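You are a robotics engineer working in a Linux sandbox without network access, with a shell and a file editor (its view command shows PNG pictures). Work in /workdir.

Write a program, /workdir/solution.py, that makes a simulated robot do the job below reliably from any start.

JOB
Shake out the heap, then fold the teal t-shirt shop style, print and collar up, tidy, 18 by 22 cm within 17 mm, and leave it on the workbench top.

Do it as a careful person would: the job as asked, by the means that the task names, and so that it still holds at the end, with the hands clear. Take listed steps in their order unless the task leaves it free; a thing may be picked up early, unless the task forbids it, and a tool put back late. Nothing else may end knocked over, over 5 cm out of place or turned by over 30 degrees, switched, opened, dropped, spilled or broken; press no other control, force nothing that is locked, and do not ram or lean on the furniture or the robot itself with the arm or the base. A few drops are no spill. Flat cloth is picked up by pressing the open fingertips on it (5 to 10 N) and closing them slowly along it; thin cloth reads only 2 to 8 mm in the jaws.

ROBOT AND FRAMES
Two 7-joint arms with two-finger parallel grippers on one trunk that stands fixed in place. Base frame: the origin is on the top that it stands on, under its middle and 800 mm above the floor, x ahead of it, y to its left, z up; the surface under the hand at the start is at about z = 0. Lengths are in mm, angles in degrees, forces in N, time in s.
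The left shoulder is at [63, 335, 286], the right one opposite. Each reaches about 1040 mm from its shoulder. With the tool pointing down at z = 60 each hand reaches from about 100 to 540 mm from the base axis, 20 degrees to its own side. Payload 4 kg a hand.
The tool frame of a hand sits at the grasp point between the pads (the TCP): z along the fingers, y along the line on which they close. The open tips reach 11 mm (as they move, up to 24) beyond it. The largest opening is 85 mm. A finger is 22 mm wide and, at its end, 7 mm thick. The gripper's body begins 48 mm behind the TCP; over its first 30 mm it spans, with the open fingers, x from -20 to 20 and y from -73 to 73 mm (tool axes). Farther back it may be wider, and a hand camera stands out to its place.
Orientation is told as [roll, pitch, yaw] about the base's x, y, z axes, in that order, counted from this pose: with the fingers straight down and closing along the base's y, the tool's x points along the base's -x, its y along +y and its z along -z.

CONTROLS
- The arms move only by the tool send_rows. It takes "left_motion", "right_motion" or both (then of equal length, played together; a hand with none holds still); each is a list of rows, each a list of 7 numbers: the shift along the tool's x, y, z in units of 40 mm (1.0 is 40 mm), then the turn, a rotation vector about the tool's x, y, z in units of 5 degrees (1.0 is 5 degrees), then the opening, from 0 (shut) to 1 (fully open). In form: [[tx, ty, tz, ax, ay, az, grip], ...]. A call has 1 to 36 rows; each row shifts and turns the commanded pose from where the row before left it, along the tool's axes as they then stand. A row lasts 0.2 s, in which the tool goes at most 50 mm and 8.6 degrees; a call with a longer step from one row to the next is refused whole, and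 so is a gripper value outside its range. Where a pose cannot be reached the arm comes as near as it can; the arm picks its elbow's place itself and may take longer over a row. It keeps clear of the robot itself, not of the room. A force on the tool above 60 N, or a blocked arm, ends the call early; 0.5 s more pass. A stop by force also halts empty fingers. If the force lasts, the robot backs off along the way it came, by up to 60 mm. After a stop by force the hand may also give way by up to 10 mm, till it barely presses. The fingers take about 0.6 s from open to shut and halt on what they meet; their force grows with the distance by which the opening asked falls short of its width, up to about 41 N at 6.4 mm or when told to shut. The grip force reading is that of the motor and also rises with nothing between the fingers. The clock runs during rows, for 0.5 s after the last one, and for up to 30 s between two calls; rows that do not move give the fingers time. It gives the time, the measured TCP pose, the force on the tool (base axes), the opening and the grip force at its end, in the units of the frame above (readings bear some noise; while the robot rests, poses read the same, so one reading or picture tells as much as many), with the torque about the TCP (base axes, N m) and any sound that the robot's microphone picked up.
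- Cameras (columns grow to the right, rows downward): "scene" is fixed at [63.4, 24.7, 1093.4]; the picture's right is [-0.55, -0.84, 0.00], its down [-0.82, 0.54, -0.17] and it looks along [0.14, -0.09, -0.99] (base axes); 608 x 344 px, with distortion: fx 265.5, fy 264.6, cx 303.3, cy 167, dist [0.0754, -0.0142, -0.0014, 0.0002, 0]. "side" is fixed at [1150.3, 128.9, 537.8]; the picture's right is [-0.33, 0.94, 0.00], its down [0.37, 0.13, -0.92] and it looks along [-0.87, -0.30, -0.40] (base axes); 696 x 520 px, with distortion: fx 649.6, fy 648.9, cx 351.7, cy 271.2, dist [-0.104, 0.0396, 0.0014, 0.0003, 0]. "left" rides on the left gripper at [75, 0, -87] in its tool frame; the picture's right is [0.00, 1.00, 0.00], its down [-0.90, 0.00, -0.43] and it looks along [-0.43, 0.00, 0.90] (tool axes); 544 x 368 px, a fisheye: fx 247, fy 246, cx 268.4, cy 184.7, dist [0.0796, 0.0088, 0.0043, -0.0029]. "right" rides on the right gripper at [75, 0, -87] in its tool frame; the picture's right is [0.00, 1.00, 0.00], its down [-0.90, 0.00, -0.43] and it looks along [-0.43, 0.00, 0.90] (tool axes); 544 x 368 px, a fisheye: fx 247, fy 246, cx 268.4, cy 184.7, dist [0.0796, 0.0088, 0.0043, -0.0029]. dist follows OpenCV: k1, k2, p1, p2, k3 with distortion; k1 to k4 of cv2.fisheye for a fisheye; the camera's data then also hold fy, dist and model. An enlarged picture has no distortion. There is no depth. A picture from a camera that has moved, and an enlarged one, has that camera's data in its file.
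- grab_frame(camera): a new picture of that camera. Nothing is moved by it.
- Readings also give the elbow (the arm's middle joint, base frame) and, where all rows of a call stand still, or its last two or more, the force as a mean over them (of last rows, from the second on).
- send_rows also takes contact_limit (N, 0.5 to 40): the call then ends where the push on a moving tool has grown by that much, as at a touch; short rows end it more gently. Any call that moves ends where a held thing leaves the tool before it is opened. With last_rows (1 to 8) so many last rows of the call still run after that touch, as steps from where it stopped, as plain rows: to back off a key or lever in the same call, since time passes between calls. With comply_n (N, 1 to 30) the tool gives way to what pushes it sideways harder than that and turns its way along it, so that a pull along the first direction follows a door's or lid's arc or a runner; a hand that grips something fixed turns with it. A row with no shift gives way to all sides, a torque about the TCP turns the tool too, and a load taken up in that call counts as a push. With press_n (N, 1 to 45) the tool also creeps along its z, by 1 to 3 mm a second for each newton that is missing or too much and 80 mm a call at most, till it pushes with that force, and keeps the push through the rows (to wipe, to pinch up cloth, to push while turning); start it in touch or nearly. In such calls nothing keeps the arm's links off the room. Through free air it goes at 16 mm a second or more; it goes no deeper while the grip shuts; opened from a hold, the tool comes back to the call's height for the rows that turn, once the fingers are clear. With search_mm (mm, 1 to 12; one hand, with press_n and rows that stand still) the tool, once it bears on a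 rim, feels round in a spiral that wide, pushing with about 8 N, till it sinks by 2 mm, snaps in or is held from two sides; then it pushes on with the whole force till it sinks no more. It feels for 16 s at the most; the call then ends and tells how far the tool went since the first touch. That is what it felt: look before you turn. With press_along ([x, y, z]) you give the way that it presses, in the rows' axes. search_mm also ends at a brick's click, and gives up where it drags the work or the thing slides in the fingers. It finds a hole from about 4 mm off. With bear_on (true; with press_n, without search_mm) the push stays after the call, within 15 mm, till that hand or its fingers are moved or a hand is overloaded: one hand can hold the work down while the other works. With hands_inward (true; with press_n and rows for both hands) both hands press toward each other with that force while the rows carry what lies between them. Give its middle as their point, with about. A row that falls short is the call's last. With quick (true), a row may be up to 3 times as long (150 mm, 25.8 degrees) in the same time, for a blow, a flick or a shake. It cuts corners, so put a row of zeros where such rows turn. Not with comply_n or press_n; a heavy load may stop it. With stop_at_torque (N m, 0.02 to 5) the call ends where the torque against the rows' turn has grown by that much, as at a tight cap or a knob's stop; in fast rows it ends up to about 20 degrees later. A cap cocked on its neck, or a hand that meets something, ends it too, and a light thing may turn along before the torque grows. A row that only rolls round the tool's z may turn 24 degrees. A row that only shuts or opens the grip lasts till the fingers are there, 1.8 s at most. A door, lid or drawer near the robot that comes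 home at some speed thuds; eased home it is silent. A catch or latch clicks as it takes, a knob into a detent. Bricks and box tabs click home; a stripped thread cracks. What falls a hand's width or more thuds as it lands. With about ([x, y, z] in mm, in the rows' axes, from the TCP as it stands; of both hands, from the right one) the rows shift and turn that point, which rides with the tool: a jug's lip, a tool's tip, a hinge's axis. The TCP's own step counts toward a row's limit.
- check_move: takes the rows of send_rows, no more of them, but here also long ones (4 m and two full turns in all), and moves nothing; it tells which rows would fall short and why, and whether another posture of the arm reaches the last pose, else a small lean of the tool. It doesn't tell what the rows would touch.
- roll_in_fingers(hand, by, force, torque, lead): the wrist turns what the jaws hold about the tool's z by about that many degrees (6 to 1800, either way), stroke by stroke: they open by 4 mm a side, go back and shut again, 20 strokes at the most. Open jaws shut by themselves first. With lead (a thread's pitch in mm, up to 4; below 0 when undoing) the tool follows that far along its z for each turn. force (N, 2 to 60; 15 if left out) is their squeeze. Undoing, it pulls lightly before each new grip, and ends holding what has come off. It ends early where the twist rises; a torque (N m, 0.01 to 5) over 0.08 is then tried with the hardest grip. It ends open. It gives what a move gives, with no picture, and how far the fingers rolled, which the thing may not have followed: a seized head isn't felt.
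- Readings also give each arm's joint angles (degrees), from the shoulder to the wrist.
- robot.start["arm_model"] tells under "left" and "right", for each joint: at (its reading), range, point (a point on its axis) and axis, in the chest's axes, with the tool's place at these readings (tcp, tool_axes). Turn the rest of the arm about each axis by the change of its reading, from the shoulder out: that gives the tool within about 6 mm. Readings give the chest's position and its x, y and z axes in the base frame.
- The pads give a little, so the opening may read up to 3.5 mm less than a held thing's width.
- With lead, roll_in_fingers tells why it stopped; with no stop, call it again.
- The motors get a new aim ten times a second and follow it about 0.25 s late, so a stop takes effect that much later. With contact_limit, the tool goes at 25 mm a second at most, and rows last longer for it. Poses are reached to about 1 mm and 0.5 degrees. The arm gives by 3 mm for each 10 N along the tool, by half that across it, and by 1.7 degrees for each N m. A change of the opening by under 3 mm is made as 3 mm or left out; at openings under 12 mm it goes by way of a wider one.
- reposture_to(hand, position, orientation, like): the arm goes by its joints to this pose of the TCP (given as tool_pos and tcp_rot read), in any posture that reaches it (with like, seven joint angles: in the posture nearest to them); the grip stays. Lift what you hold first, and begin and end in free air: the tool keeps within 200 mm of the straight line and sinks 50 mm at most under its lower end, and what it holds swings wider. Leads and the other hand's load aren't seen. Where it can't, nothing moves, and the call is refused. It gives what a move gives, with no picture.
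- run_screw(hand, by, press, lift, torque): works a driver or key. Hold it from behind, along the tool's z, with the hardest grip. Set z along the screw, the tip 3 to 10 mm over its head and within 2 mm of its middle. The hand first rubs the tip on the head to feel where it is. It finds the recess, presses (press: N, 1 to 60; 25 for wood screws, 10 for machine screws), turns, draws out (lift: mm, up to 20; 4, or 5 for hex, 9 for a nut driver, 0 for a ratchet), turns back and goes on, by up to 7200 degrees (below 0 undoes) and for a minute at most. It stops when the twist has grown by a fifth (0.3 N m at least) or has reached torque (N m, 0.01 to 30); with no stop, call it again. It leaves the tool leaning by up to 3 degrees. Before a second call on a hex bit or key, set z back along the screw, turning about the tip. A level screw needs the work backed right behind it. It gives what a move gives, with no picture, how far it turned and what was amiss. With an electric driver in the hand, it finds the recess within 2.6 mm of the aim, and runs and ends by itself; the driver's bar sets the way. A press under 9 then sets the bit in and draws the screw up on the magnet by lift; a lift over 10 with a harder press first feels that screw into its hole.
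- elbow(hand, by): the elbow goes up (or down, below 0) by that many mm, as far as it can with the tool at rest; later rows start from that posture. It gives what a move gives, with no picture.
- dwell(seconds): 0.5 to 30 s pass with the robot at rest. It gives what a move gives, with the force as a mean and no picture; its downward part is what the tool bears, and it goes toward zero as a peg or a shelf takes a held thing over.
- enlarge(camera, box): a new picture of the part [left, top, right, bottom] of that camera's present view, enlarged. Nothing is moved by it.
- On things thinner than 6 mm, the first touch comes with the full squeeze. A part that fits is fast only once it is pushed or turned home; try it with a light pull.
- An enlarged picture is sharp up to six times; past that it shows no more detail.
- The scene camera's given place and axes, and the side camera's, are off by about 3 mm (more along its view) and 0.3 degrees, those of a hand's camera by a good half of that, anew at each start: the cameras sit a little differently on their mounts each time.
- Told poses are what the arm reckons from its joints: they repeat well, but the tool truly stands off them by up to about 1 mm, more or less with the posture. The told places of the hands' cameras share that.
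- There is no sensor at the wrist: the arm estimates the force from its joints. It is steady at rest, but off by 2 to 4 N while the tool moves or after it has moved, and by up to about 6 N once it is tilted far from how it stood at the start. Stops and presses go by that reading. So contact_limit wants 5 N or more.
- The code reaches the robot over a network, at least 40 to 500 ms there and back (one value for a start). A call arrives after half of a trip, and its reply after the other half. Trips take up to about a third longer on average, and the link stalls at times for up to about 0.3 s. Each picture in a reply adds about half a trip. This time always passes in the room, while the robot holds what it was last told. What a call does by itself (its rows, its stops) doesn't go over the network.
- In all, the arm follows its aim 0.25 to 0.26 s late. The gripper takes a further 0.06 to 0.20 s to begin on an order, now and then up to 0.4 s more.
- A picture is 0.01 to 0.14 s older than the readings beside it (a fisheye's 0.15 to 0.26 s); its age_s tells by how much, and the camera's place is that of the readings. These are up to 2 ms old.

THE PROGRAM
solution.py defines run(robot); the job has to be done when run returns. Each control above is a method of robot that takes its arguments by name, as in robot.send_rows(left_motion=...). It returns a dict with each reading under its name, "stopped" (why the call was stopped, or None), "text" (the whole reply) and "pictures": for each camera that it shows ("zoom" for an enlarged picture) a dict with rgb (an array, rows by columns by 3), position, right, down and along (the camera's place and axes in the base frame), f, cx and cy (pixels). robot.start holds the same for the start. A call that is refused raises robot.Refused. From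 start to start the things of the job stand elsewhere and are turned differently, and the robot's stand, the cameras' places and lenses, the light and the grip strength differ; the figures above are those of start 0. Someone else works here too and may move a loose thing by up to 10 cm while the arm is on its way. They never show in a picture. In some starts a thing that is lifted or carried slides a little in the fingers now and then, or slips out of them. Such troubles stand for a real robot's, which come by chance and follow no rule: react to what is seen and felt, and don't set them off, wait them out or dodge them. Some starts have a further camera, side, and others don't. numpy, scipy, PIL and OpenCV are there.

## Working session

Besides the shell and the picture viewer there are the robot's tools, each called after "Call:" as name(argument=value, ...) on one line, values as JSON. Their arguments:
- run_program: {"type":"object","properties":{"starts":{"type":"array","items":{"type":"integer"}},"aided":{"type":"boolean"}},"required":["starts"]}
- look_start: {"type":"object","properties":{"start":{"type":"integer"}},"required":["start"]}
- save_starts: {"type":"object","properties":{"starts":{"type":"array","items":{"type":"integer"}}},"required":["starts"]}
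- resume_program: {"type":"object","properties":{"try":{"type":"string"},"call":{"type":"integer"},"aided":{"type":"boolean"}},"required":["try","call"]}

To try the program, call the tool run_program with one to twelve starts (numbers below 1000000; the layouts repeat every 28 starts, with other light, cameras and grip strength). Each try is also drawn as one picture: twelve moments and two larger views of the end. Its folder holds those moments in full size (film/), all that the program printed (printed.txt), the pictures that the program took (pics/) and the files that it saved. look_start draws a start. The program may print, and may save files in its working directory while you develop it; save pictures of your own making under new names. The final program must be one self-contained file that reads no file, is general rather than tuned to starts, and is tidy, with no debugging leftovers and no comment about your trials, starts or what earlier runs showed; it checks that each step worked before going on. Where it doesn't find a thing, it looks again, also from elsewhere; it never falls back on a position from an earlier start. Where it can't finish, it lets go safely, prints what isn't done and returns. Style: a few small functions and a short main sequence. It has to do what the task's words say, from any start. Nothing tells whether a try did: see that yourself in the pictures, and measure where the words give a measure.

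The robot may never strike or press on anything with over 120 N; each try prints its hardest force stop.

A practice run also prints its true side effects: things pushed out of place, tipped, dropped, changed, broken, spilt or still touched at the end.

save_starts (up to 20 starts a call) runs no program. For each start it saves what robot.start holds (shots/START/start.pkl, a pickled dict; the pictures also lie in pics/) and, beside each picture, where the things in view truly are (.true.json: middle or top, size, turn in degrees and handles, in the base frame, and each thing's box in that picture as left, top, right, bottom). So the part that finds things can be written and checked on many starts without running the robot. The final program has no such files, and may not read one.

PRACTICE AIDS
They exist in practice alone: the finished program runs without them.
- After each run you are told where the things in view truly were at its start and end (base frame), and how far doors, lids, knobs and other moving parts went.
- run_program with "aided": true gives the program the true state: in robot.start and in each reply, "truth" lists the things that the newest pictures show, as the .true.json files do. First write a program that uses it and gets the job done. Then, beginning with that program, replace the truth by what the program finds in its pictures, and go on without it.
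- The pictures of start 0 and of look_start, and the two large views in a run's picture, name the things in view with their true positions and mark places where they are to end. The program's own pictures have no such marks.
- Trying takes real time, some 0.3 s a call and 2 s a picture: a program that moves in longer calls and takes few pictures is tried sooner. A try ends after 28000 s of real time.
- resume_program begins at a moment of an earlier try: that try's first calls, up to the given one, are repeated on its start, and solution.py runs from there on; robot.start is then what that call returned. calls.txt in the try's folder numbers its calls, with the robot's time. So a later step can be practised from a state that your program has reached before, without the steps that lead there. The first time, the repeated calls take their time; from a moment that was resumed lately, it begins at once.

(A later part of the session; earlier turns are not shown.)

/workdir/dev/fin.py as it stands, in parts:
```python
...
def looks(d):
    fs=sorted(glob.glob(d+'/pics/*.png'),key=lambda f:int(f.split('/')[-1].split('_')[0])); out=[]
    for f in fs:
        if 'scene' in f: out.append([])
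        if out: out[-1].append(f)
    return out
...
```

View /workdir/v/a.png

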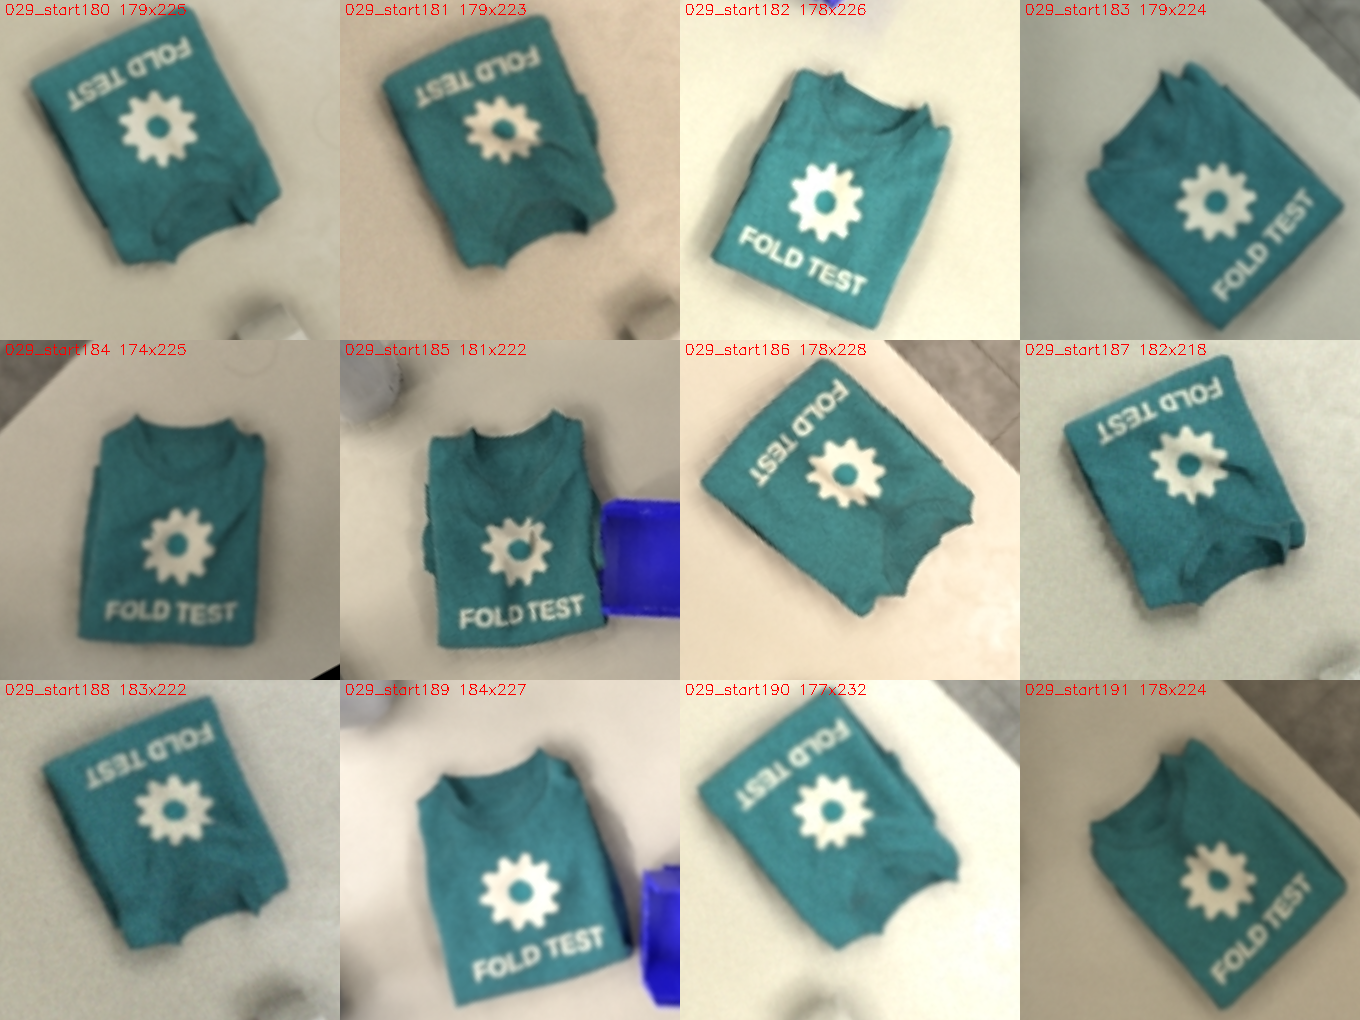

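View /workdir/runs/029_start185/film.png

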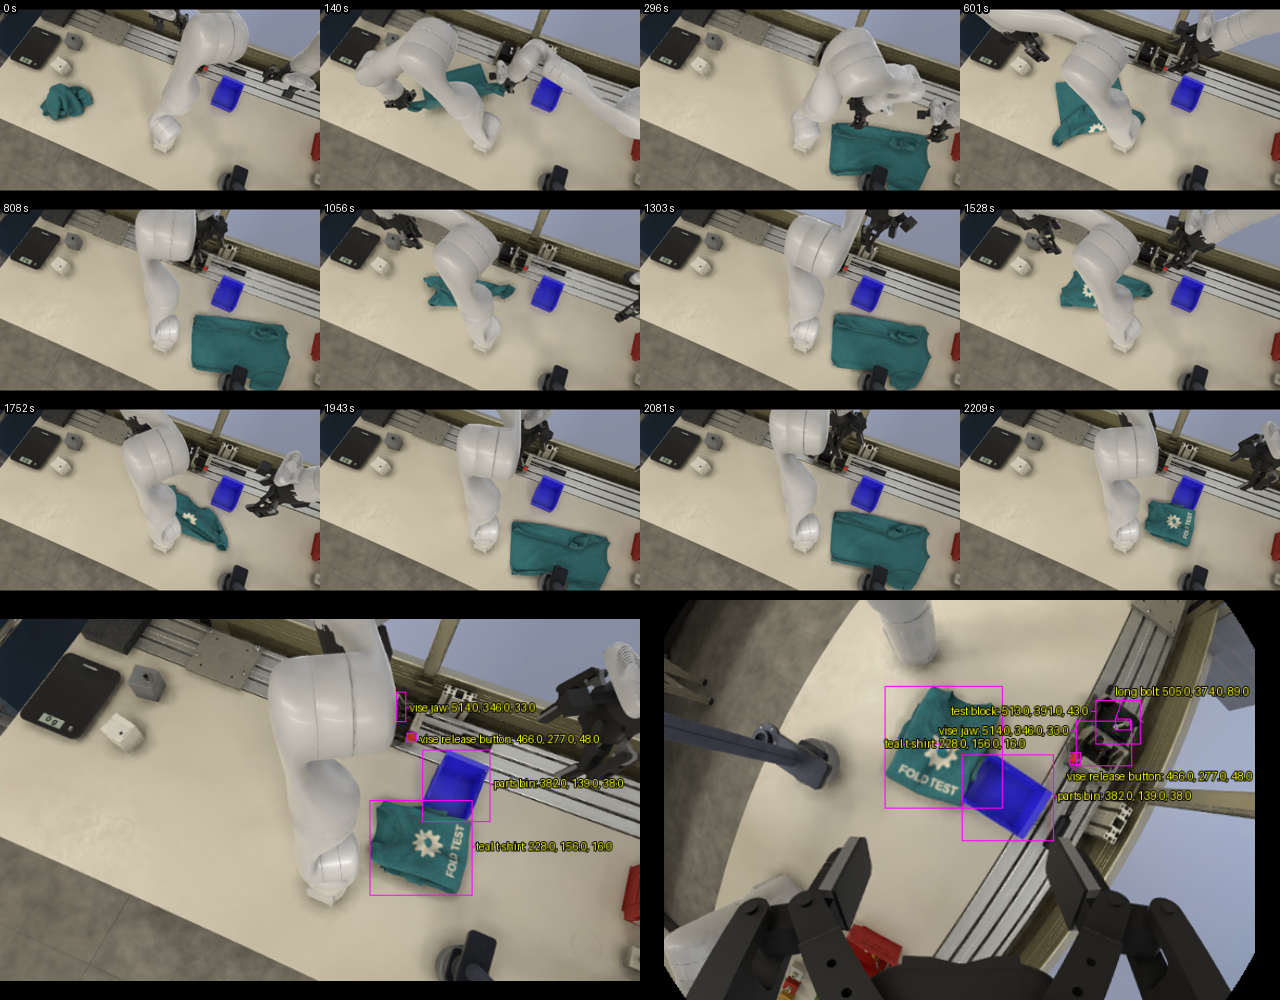

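```bash
cd /workdir && cat dev/fin2.py; ls runs/029_start185/film; for s in 184 185 190; do ls runs/029_start$s/pics | grep -c scene; done
```

```text
# all looks of final-build runs: python3 dev/fin2.py RUN_startS [from [to]]
import sys; sys.path.insert(0,'/workdir/dev')
from fin import *
d='runs/'+sys.argv[1]; L=looks(d); a=int(sys.argv[2]) if len(sys.argv)>2 else 0; b=int(sys.argv[3]) if len(sys.argv)>3 else len(L)
tiles=[]
for i,fs in list(enumerate(L))[a:b]:
    try: t=top(fs,700,700/220,4)
    except Exception as e: t=None
    im=np.zeros((220,220,3),np.uint8) if t is None else cv2.resize(t[0],(220,220))
    cv2.putText(im,f'{i} p{fs[0].split("/")[-1].split("_")[0]}',(4,14),0,0.5,(255,0,0),1); tiles.append(im)
while len(tiles)%7: tiles.append(tiles[0]*0)
Image.fromarray(np.vstack([np.hstack(tiles[i:i+7]) for i in range(0,len(tiles),7)])).save(sys.argv[4] if len(sys.argv)>4 else 'v/a.png')
00_0s.png
01_140s.png
02_296s.png
03_601s.png
04_808s.png
05_1056s.png
06_1303s.png
07_1528s.png
08_1752s.png
09_1943s.png
10_2081s.png
11_2209s.png
68
102
72
```

```bash
cd /workdir && rm -f v/a.png v/b.png v/c.png && (python3 dev/fin2.py 029_start184 0 70 v/a.png & python3 dev/fin2.py 029_start190 0 72 v/b.png; wait; python3 dev/fin2.py 029_start185 0 102 v/c.png); python3 - <<'EOF'
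import sys; sys.path.insert(0,'/workdir/dev')
from fin import *
for s in range(180,192): print(s,len(looks(f'runs/029_start{s}')))
EOF
grep -il "left the tool\|slip\|thud" runs/029_start*/calls.txt runs/029_start*/printed.txt; head -5 runs/029_start185/calls.txt
```

```text
180 9
181 9
182 9
183 9
184 34
185 51
186 10
187 9
188 9
189 11
190 36
191 10
1 3.8 s reposture_to
2 16.9 s reposture_to
3 17.7 s send_rows
4 17.8 s grab_frame
5 17.9 s grab_frame
```

View /workdir/v/a.png

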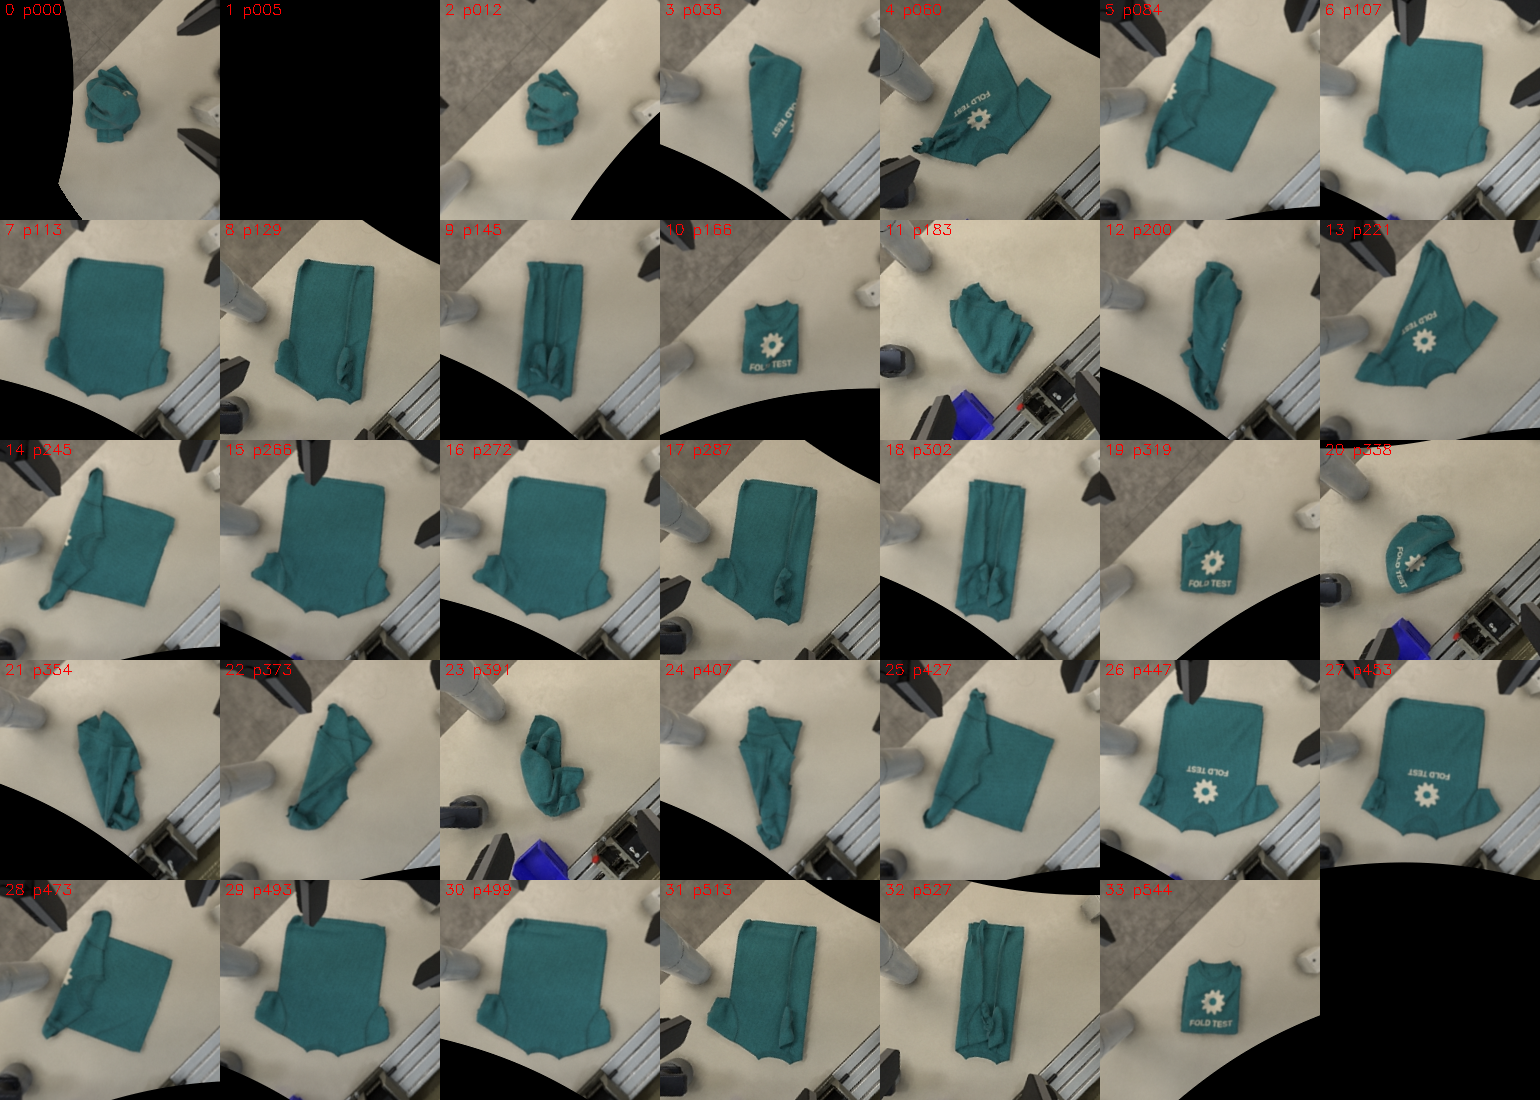

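View /workdir/v/b.png

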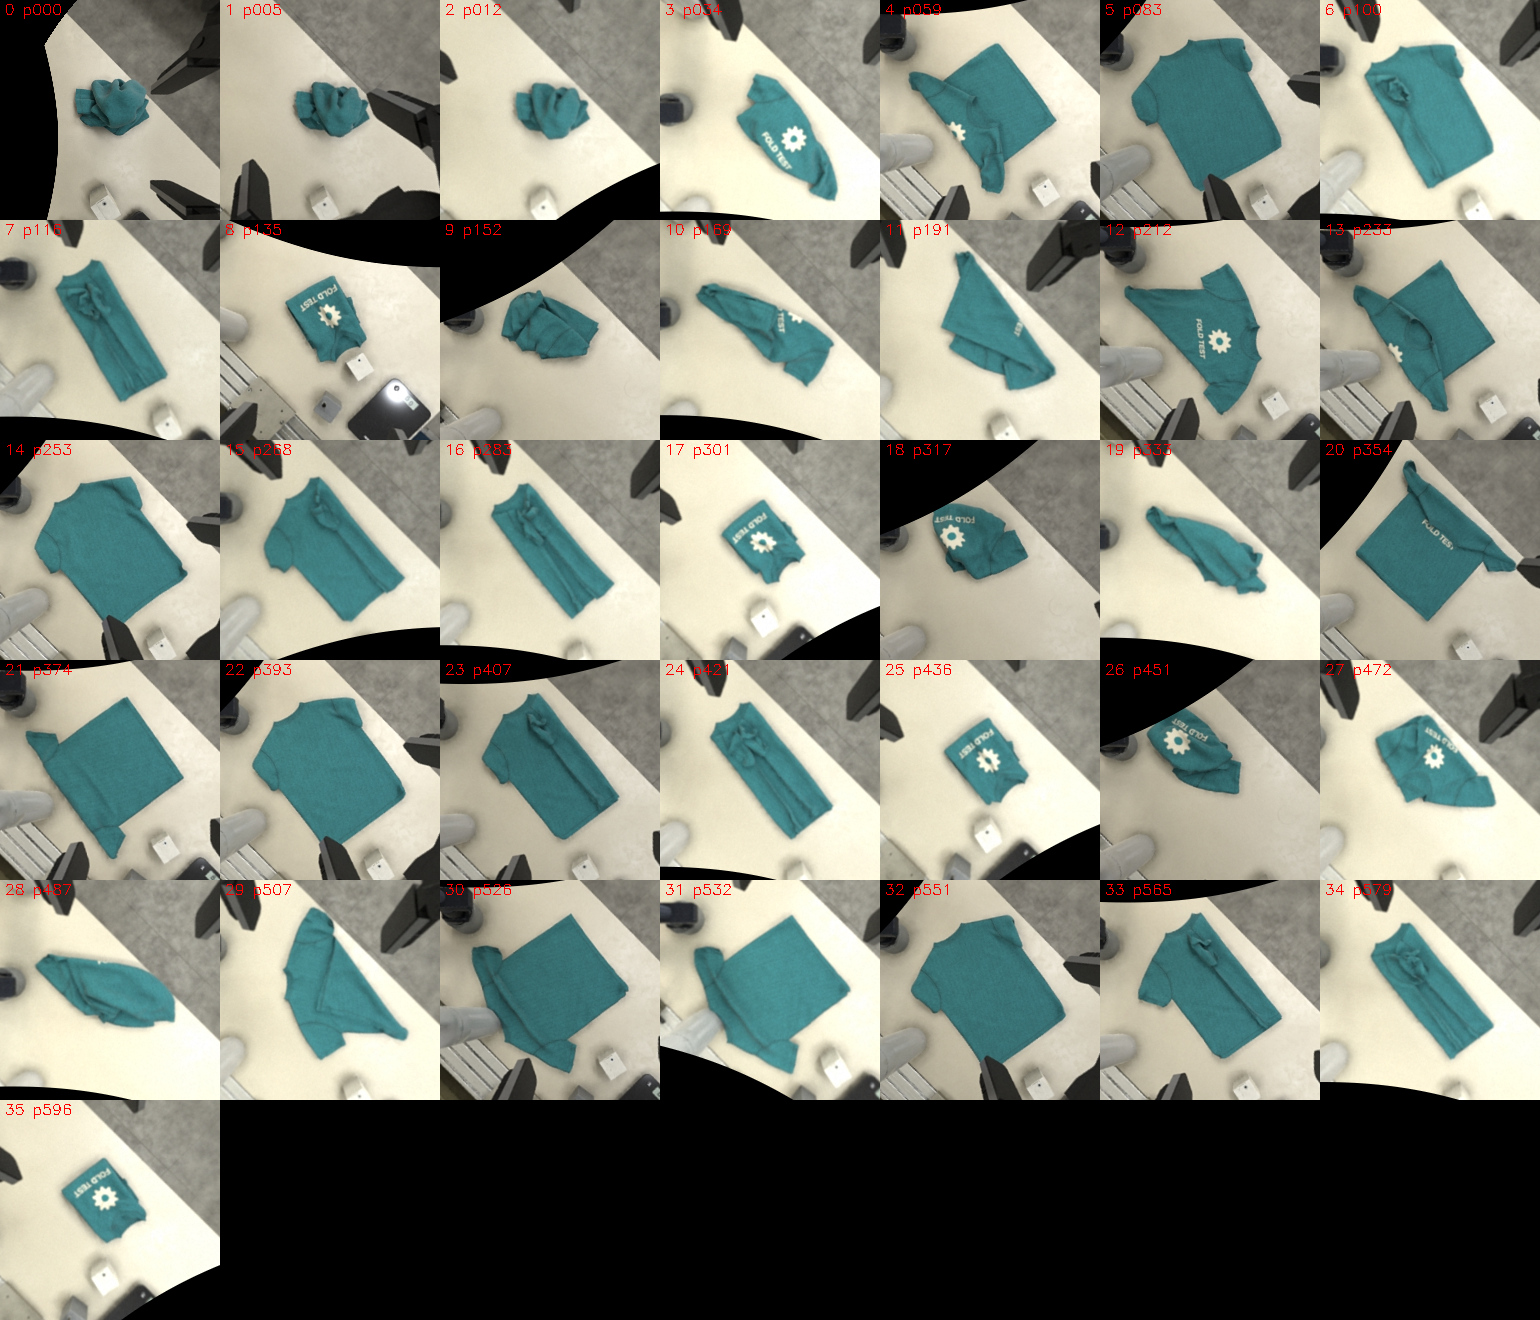

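View /workdir/v/c.png

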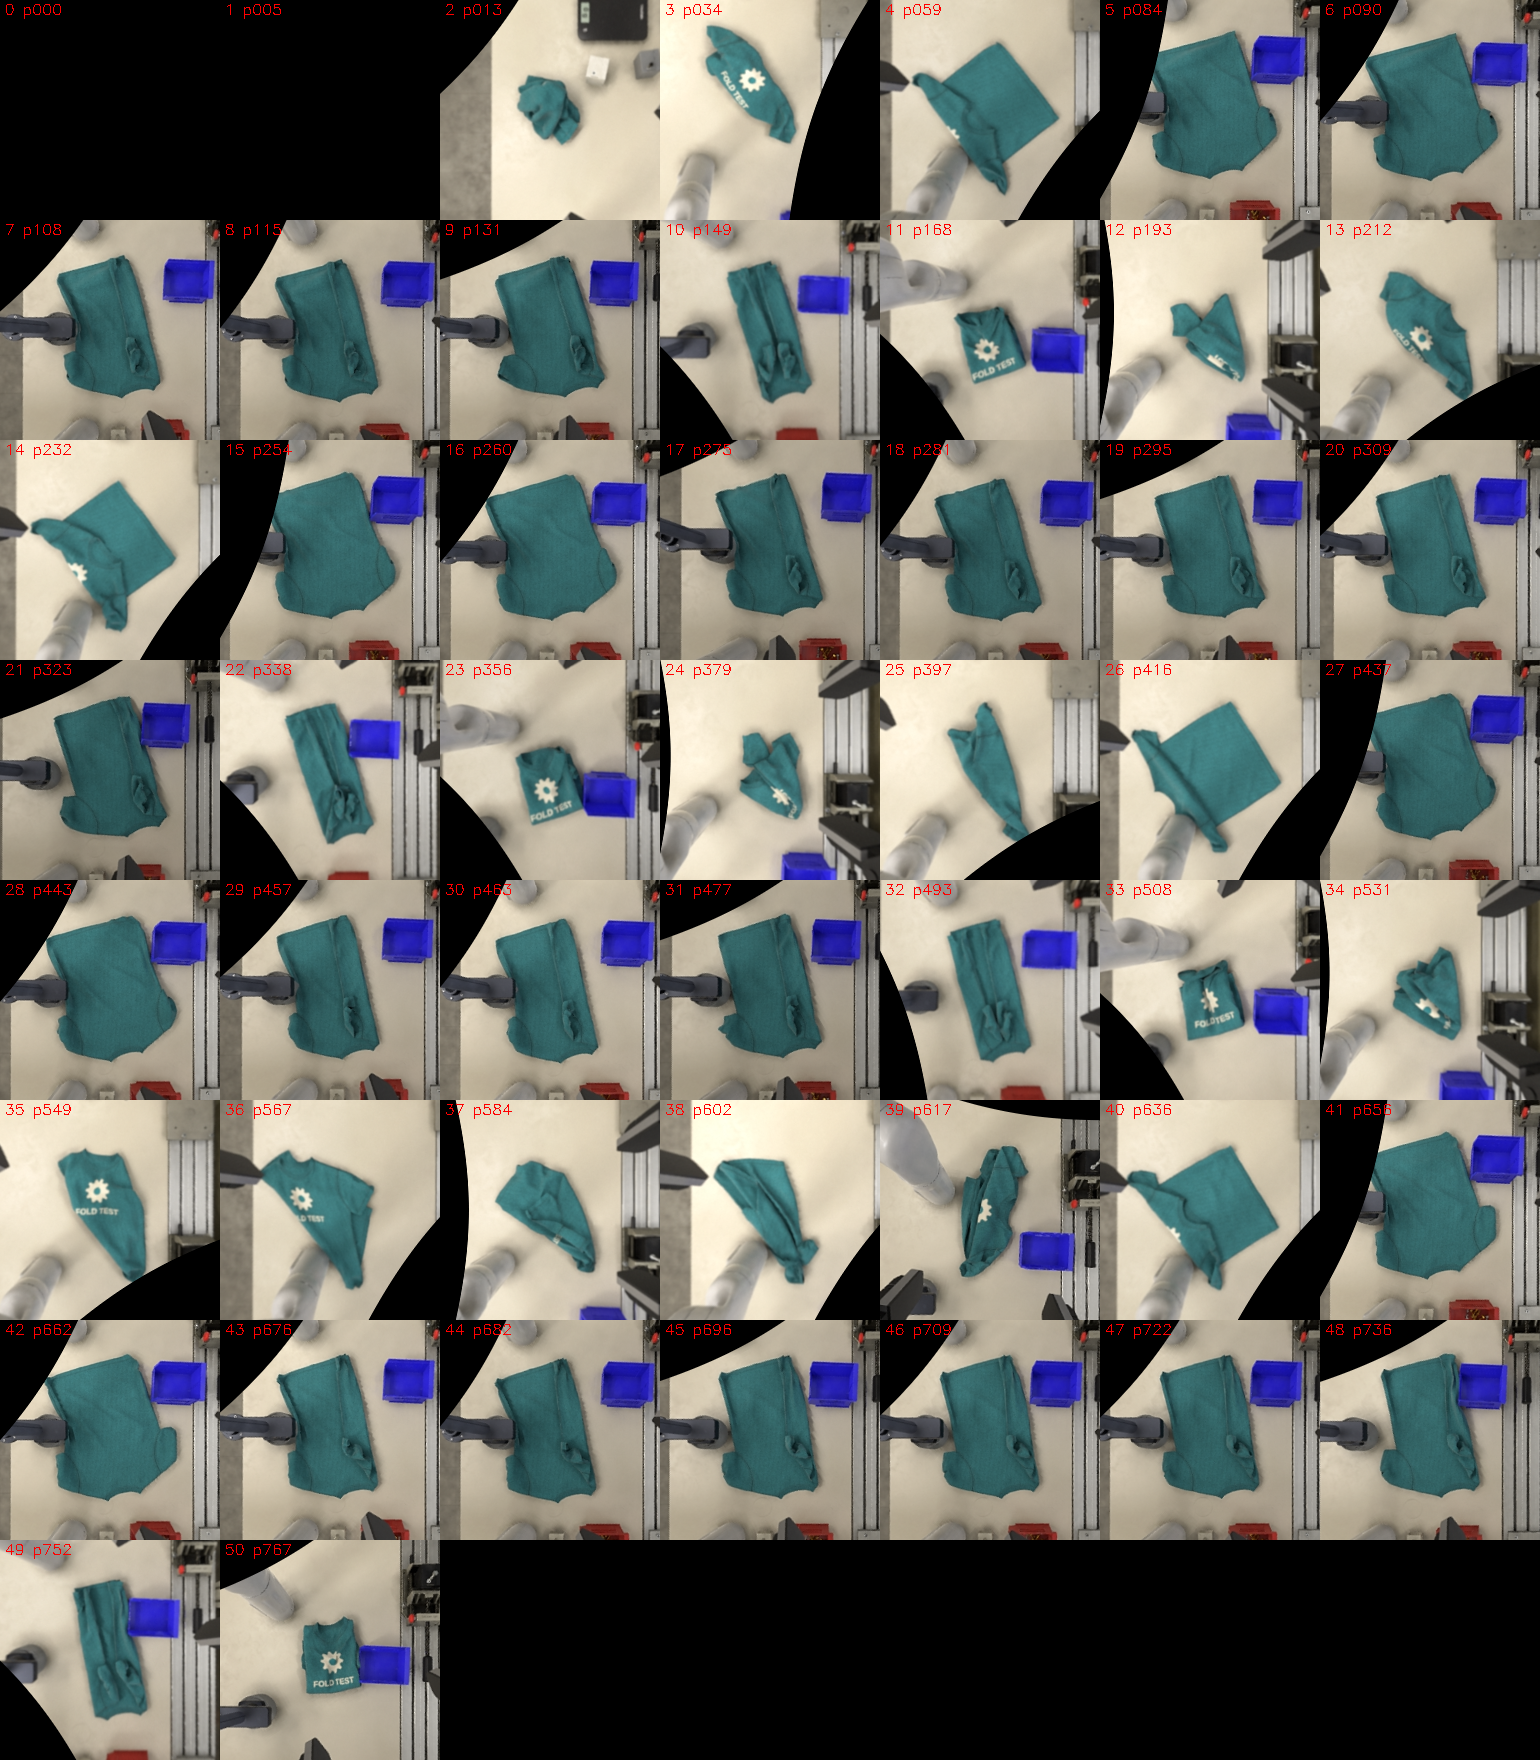

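```bash
cd /workdir && cmp solution.py dev/final29.py && echo same && python3 -m py_compile solution.py && grep -n "truth\|pickle\|imwrite\|\.save(\|open(\|TODO\|debug" solution.py; grep -n "print(" solution.py; cat runs/029_start*/printed.txt | sort | uniq -c | sort -rn
```

```text
same
493:    def shows_print(self):
1371:            print("Starting a step over:", trouble)
1396:            and sight.shows_print() and sight.print_offset(frame) < OFF_CENTRE)
1436:            print("Starting a fold over:", trouble)
1443:    print("The folds did not come out tidy.")
1453:        print("Folded to %.0f by %.0f mm." % size if size else "Not done: the folds did not come out tidy.")
1455:        print("Not done:", trouble)
      8 The folds did not come out tidy.
      3 Starting a fold over: the fingers did not meet the bench
      1 Folded to 189 by 227 mm.
      1 Folded to 186 by 227 mm.
      1 Folded to 186 by 220 mm.
      1 Folded to 184 by 225 mm.
      1 Folded to 184 by 221 mm.
      1 Folded to 184 by 217 mm.
      1 Folded to 182 by 218 mm.
      1 Folded to 181 by 229 mm.
      1 Folded to 181 by 226 mm.
      1 Folded to 179 by 229 mm.
      1 Folded to 179 by 226 mm.
      1 Folded to 176 by 232 mm.
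```

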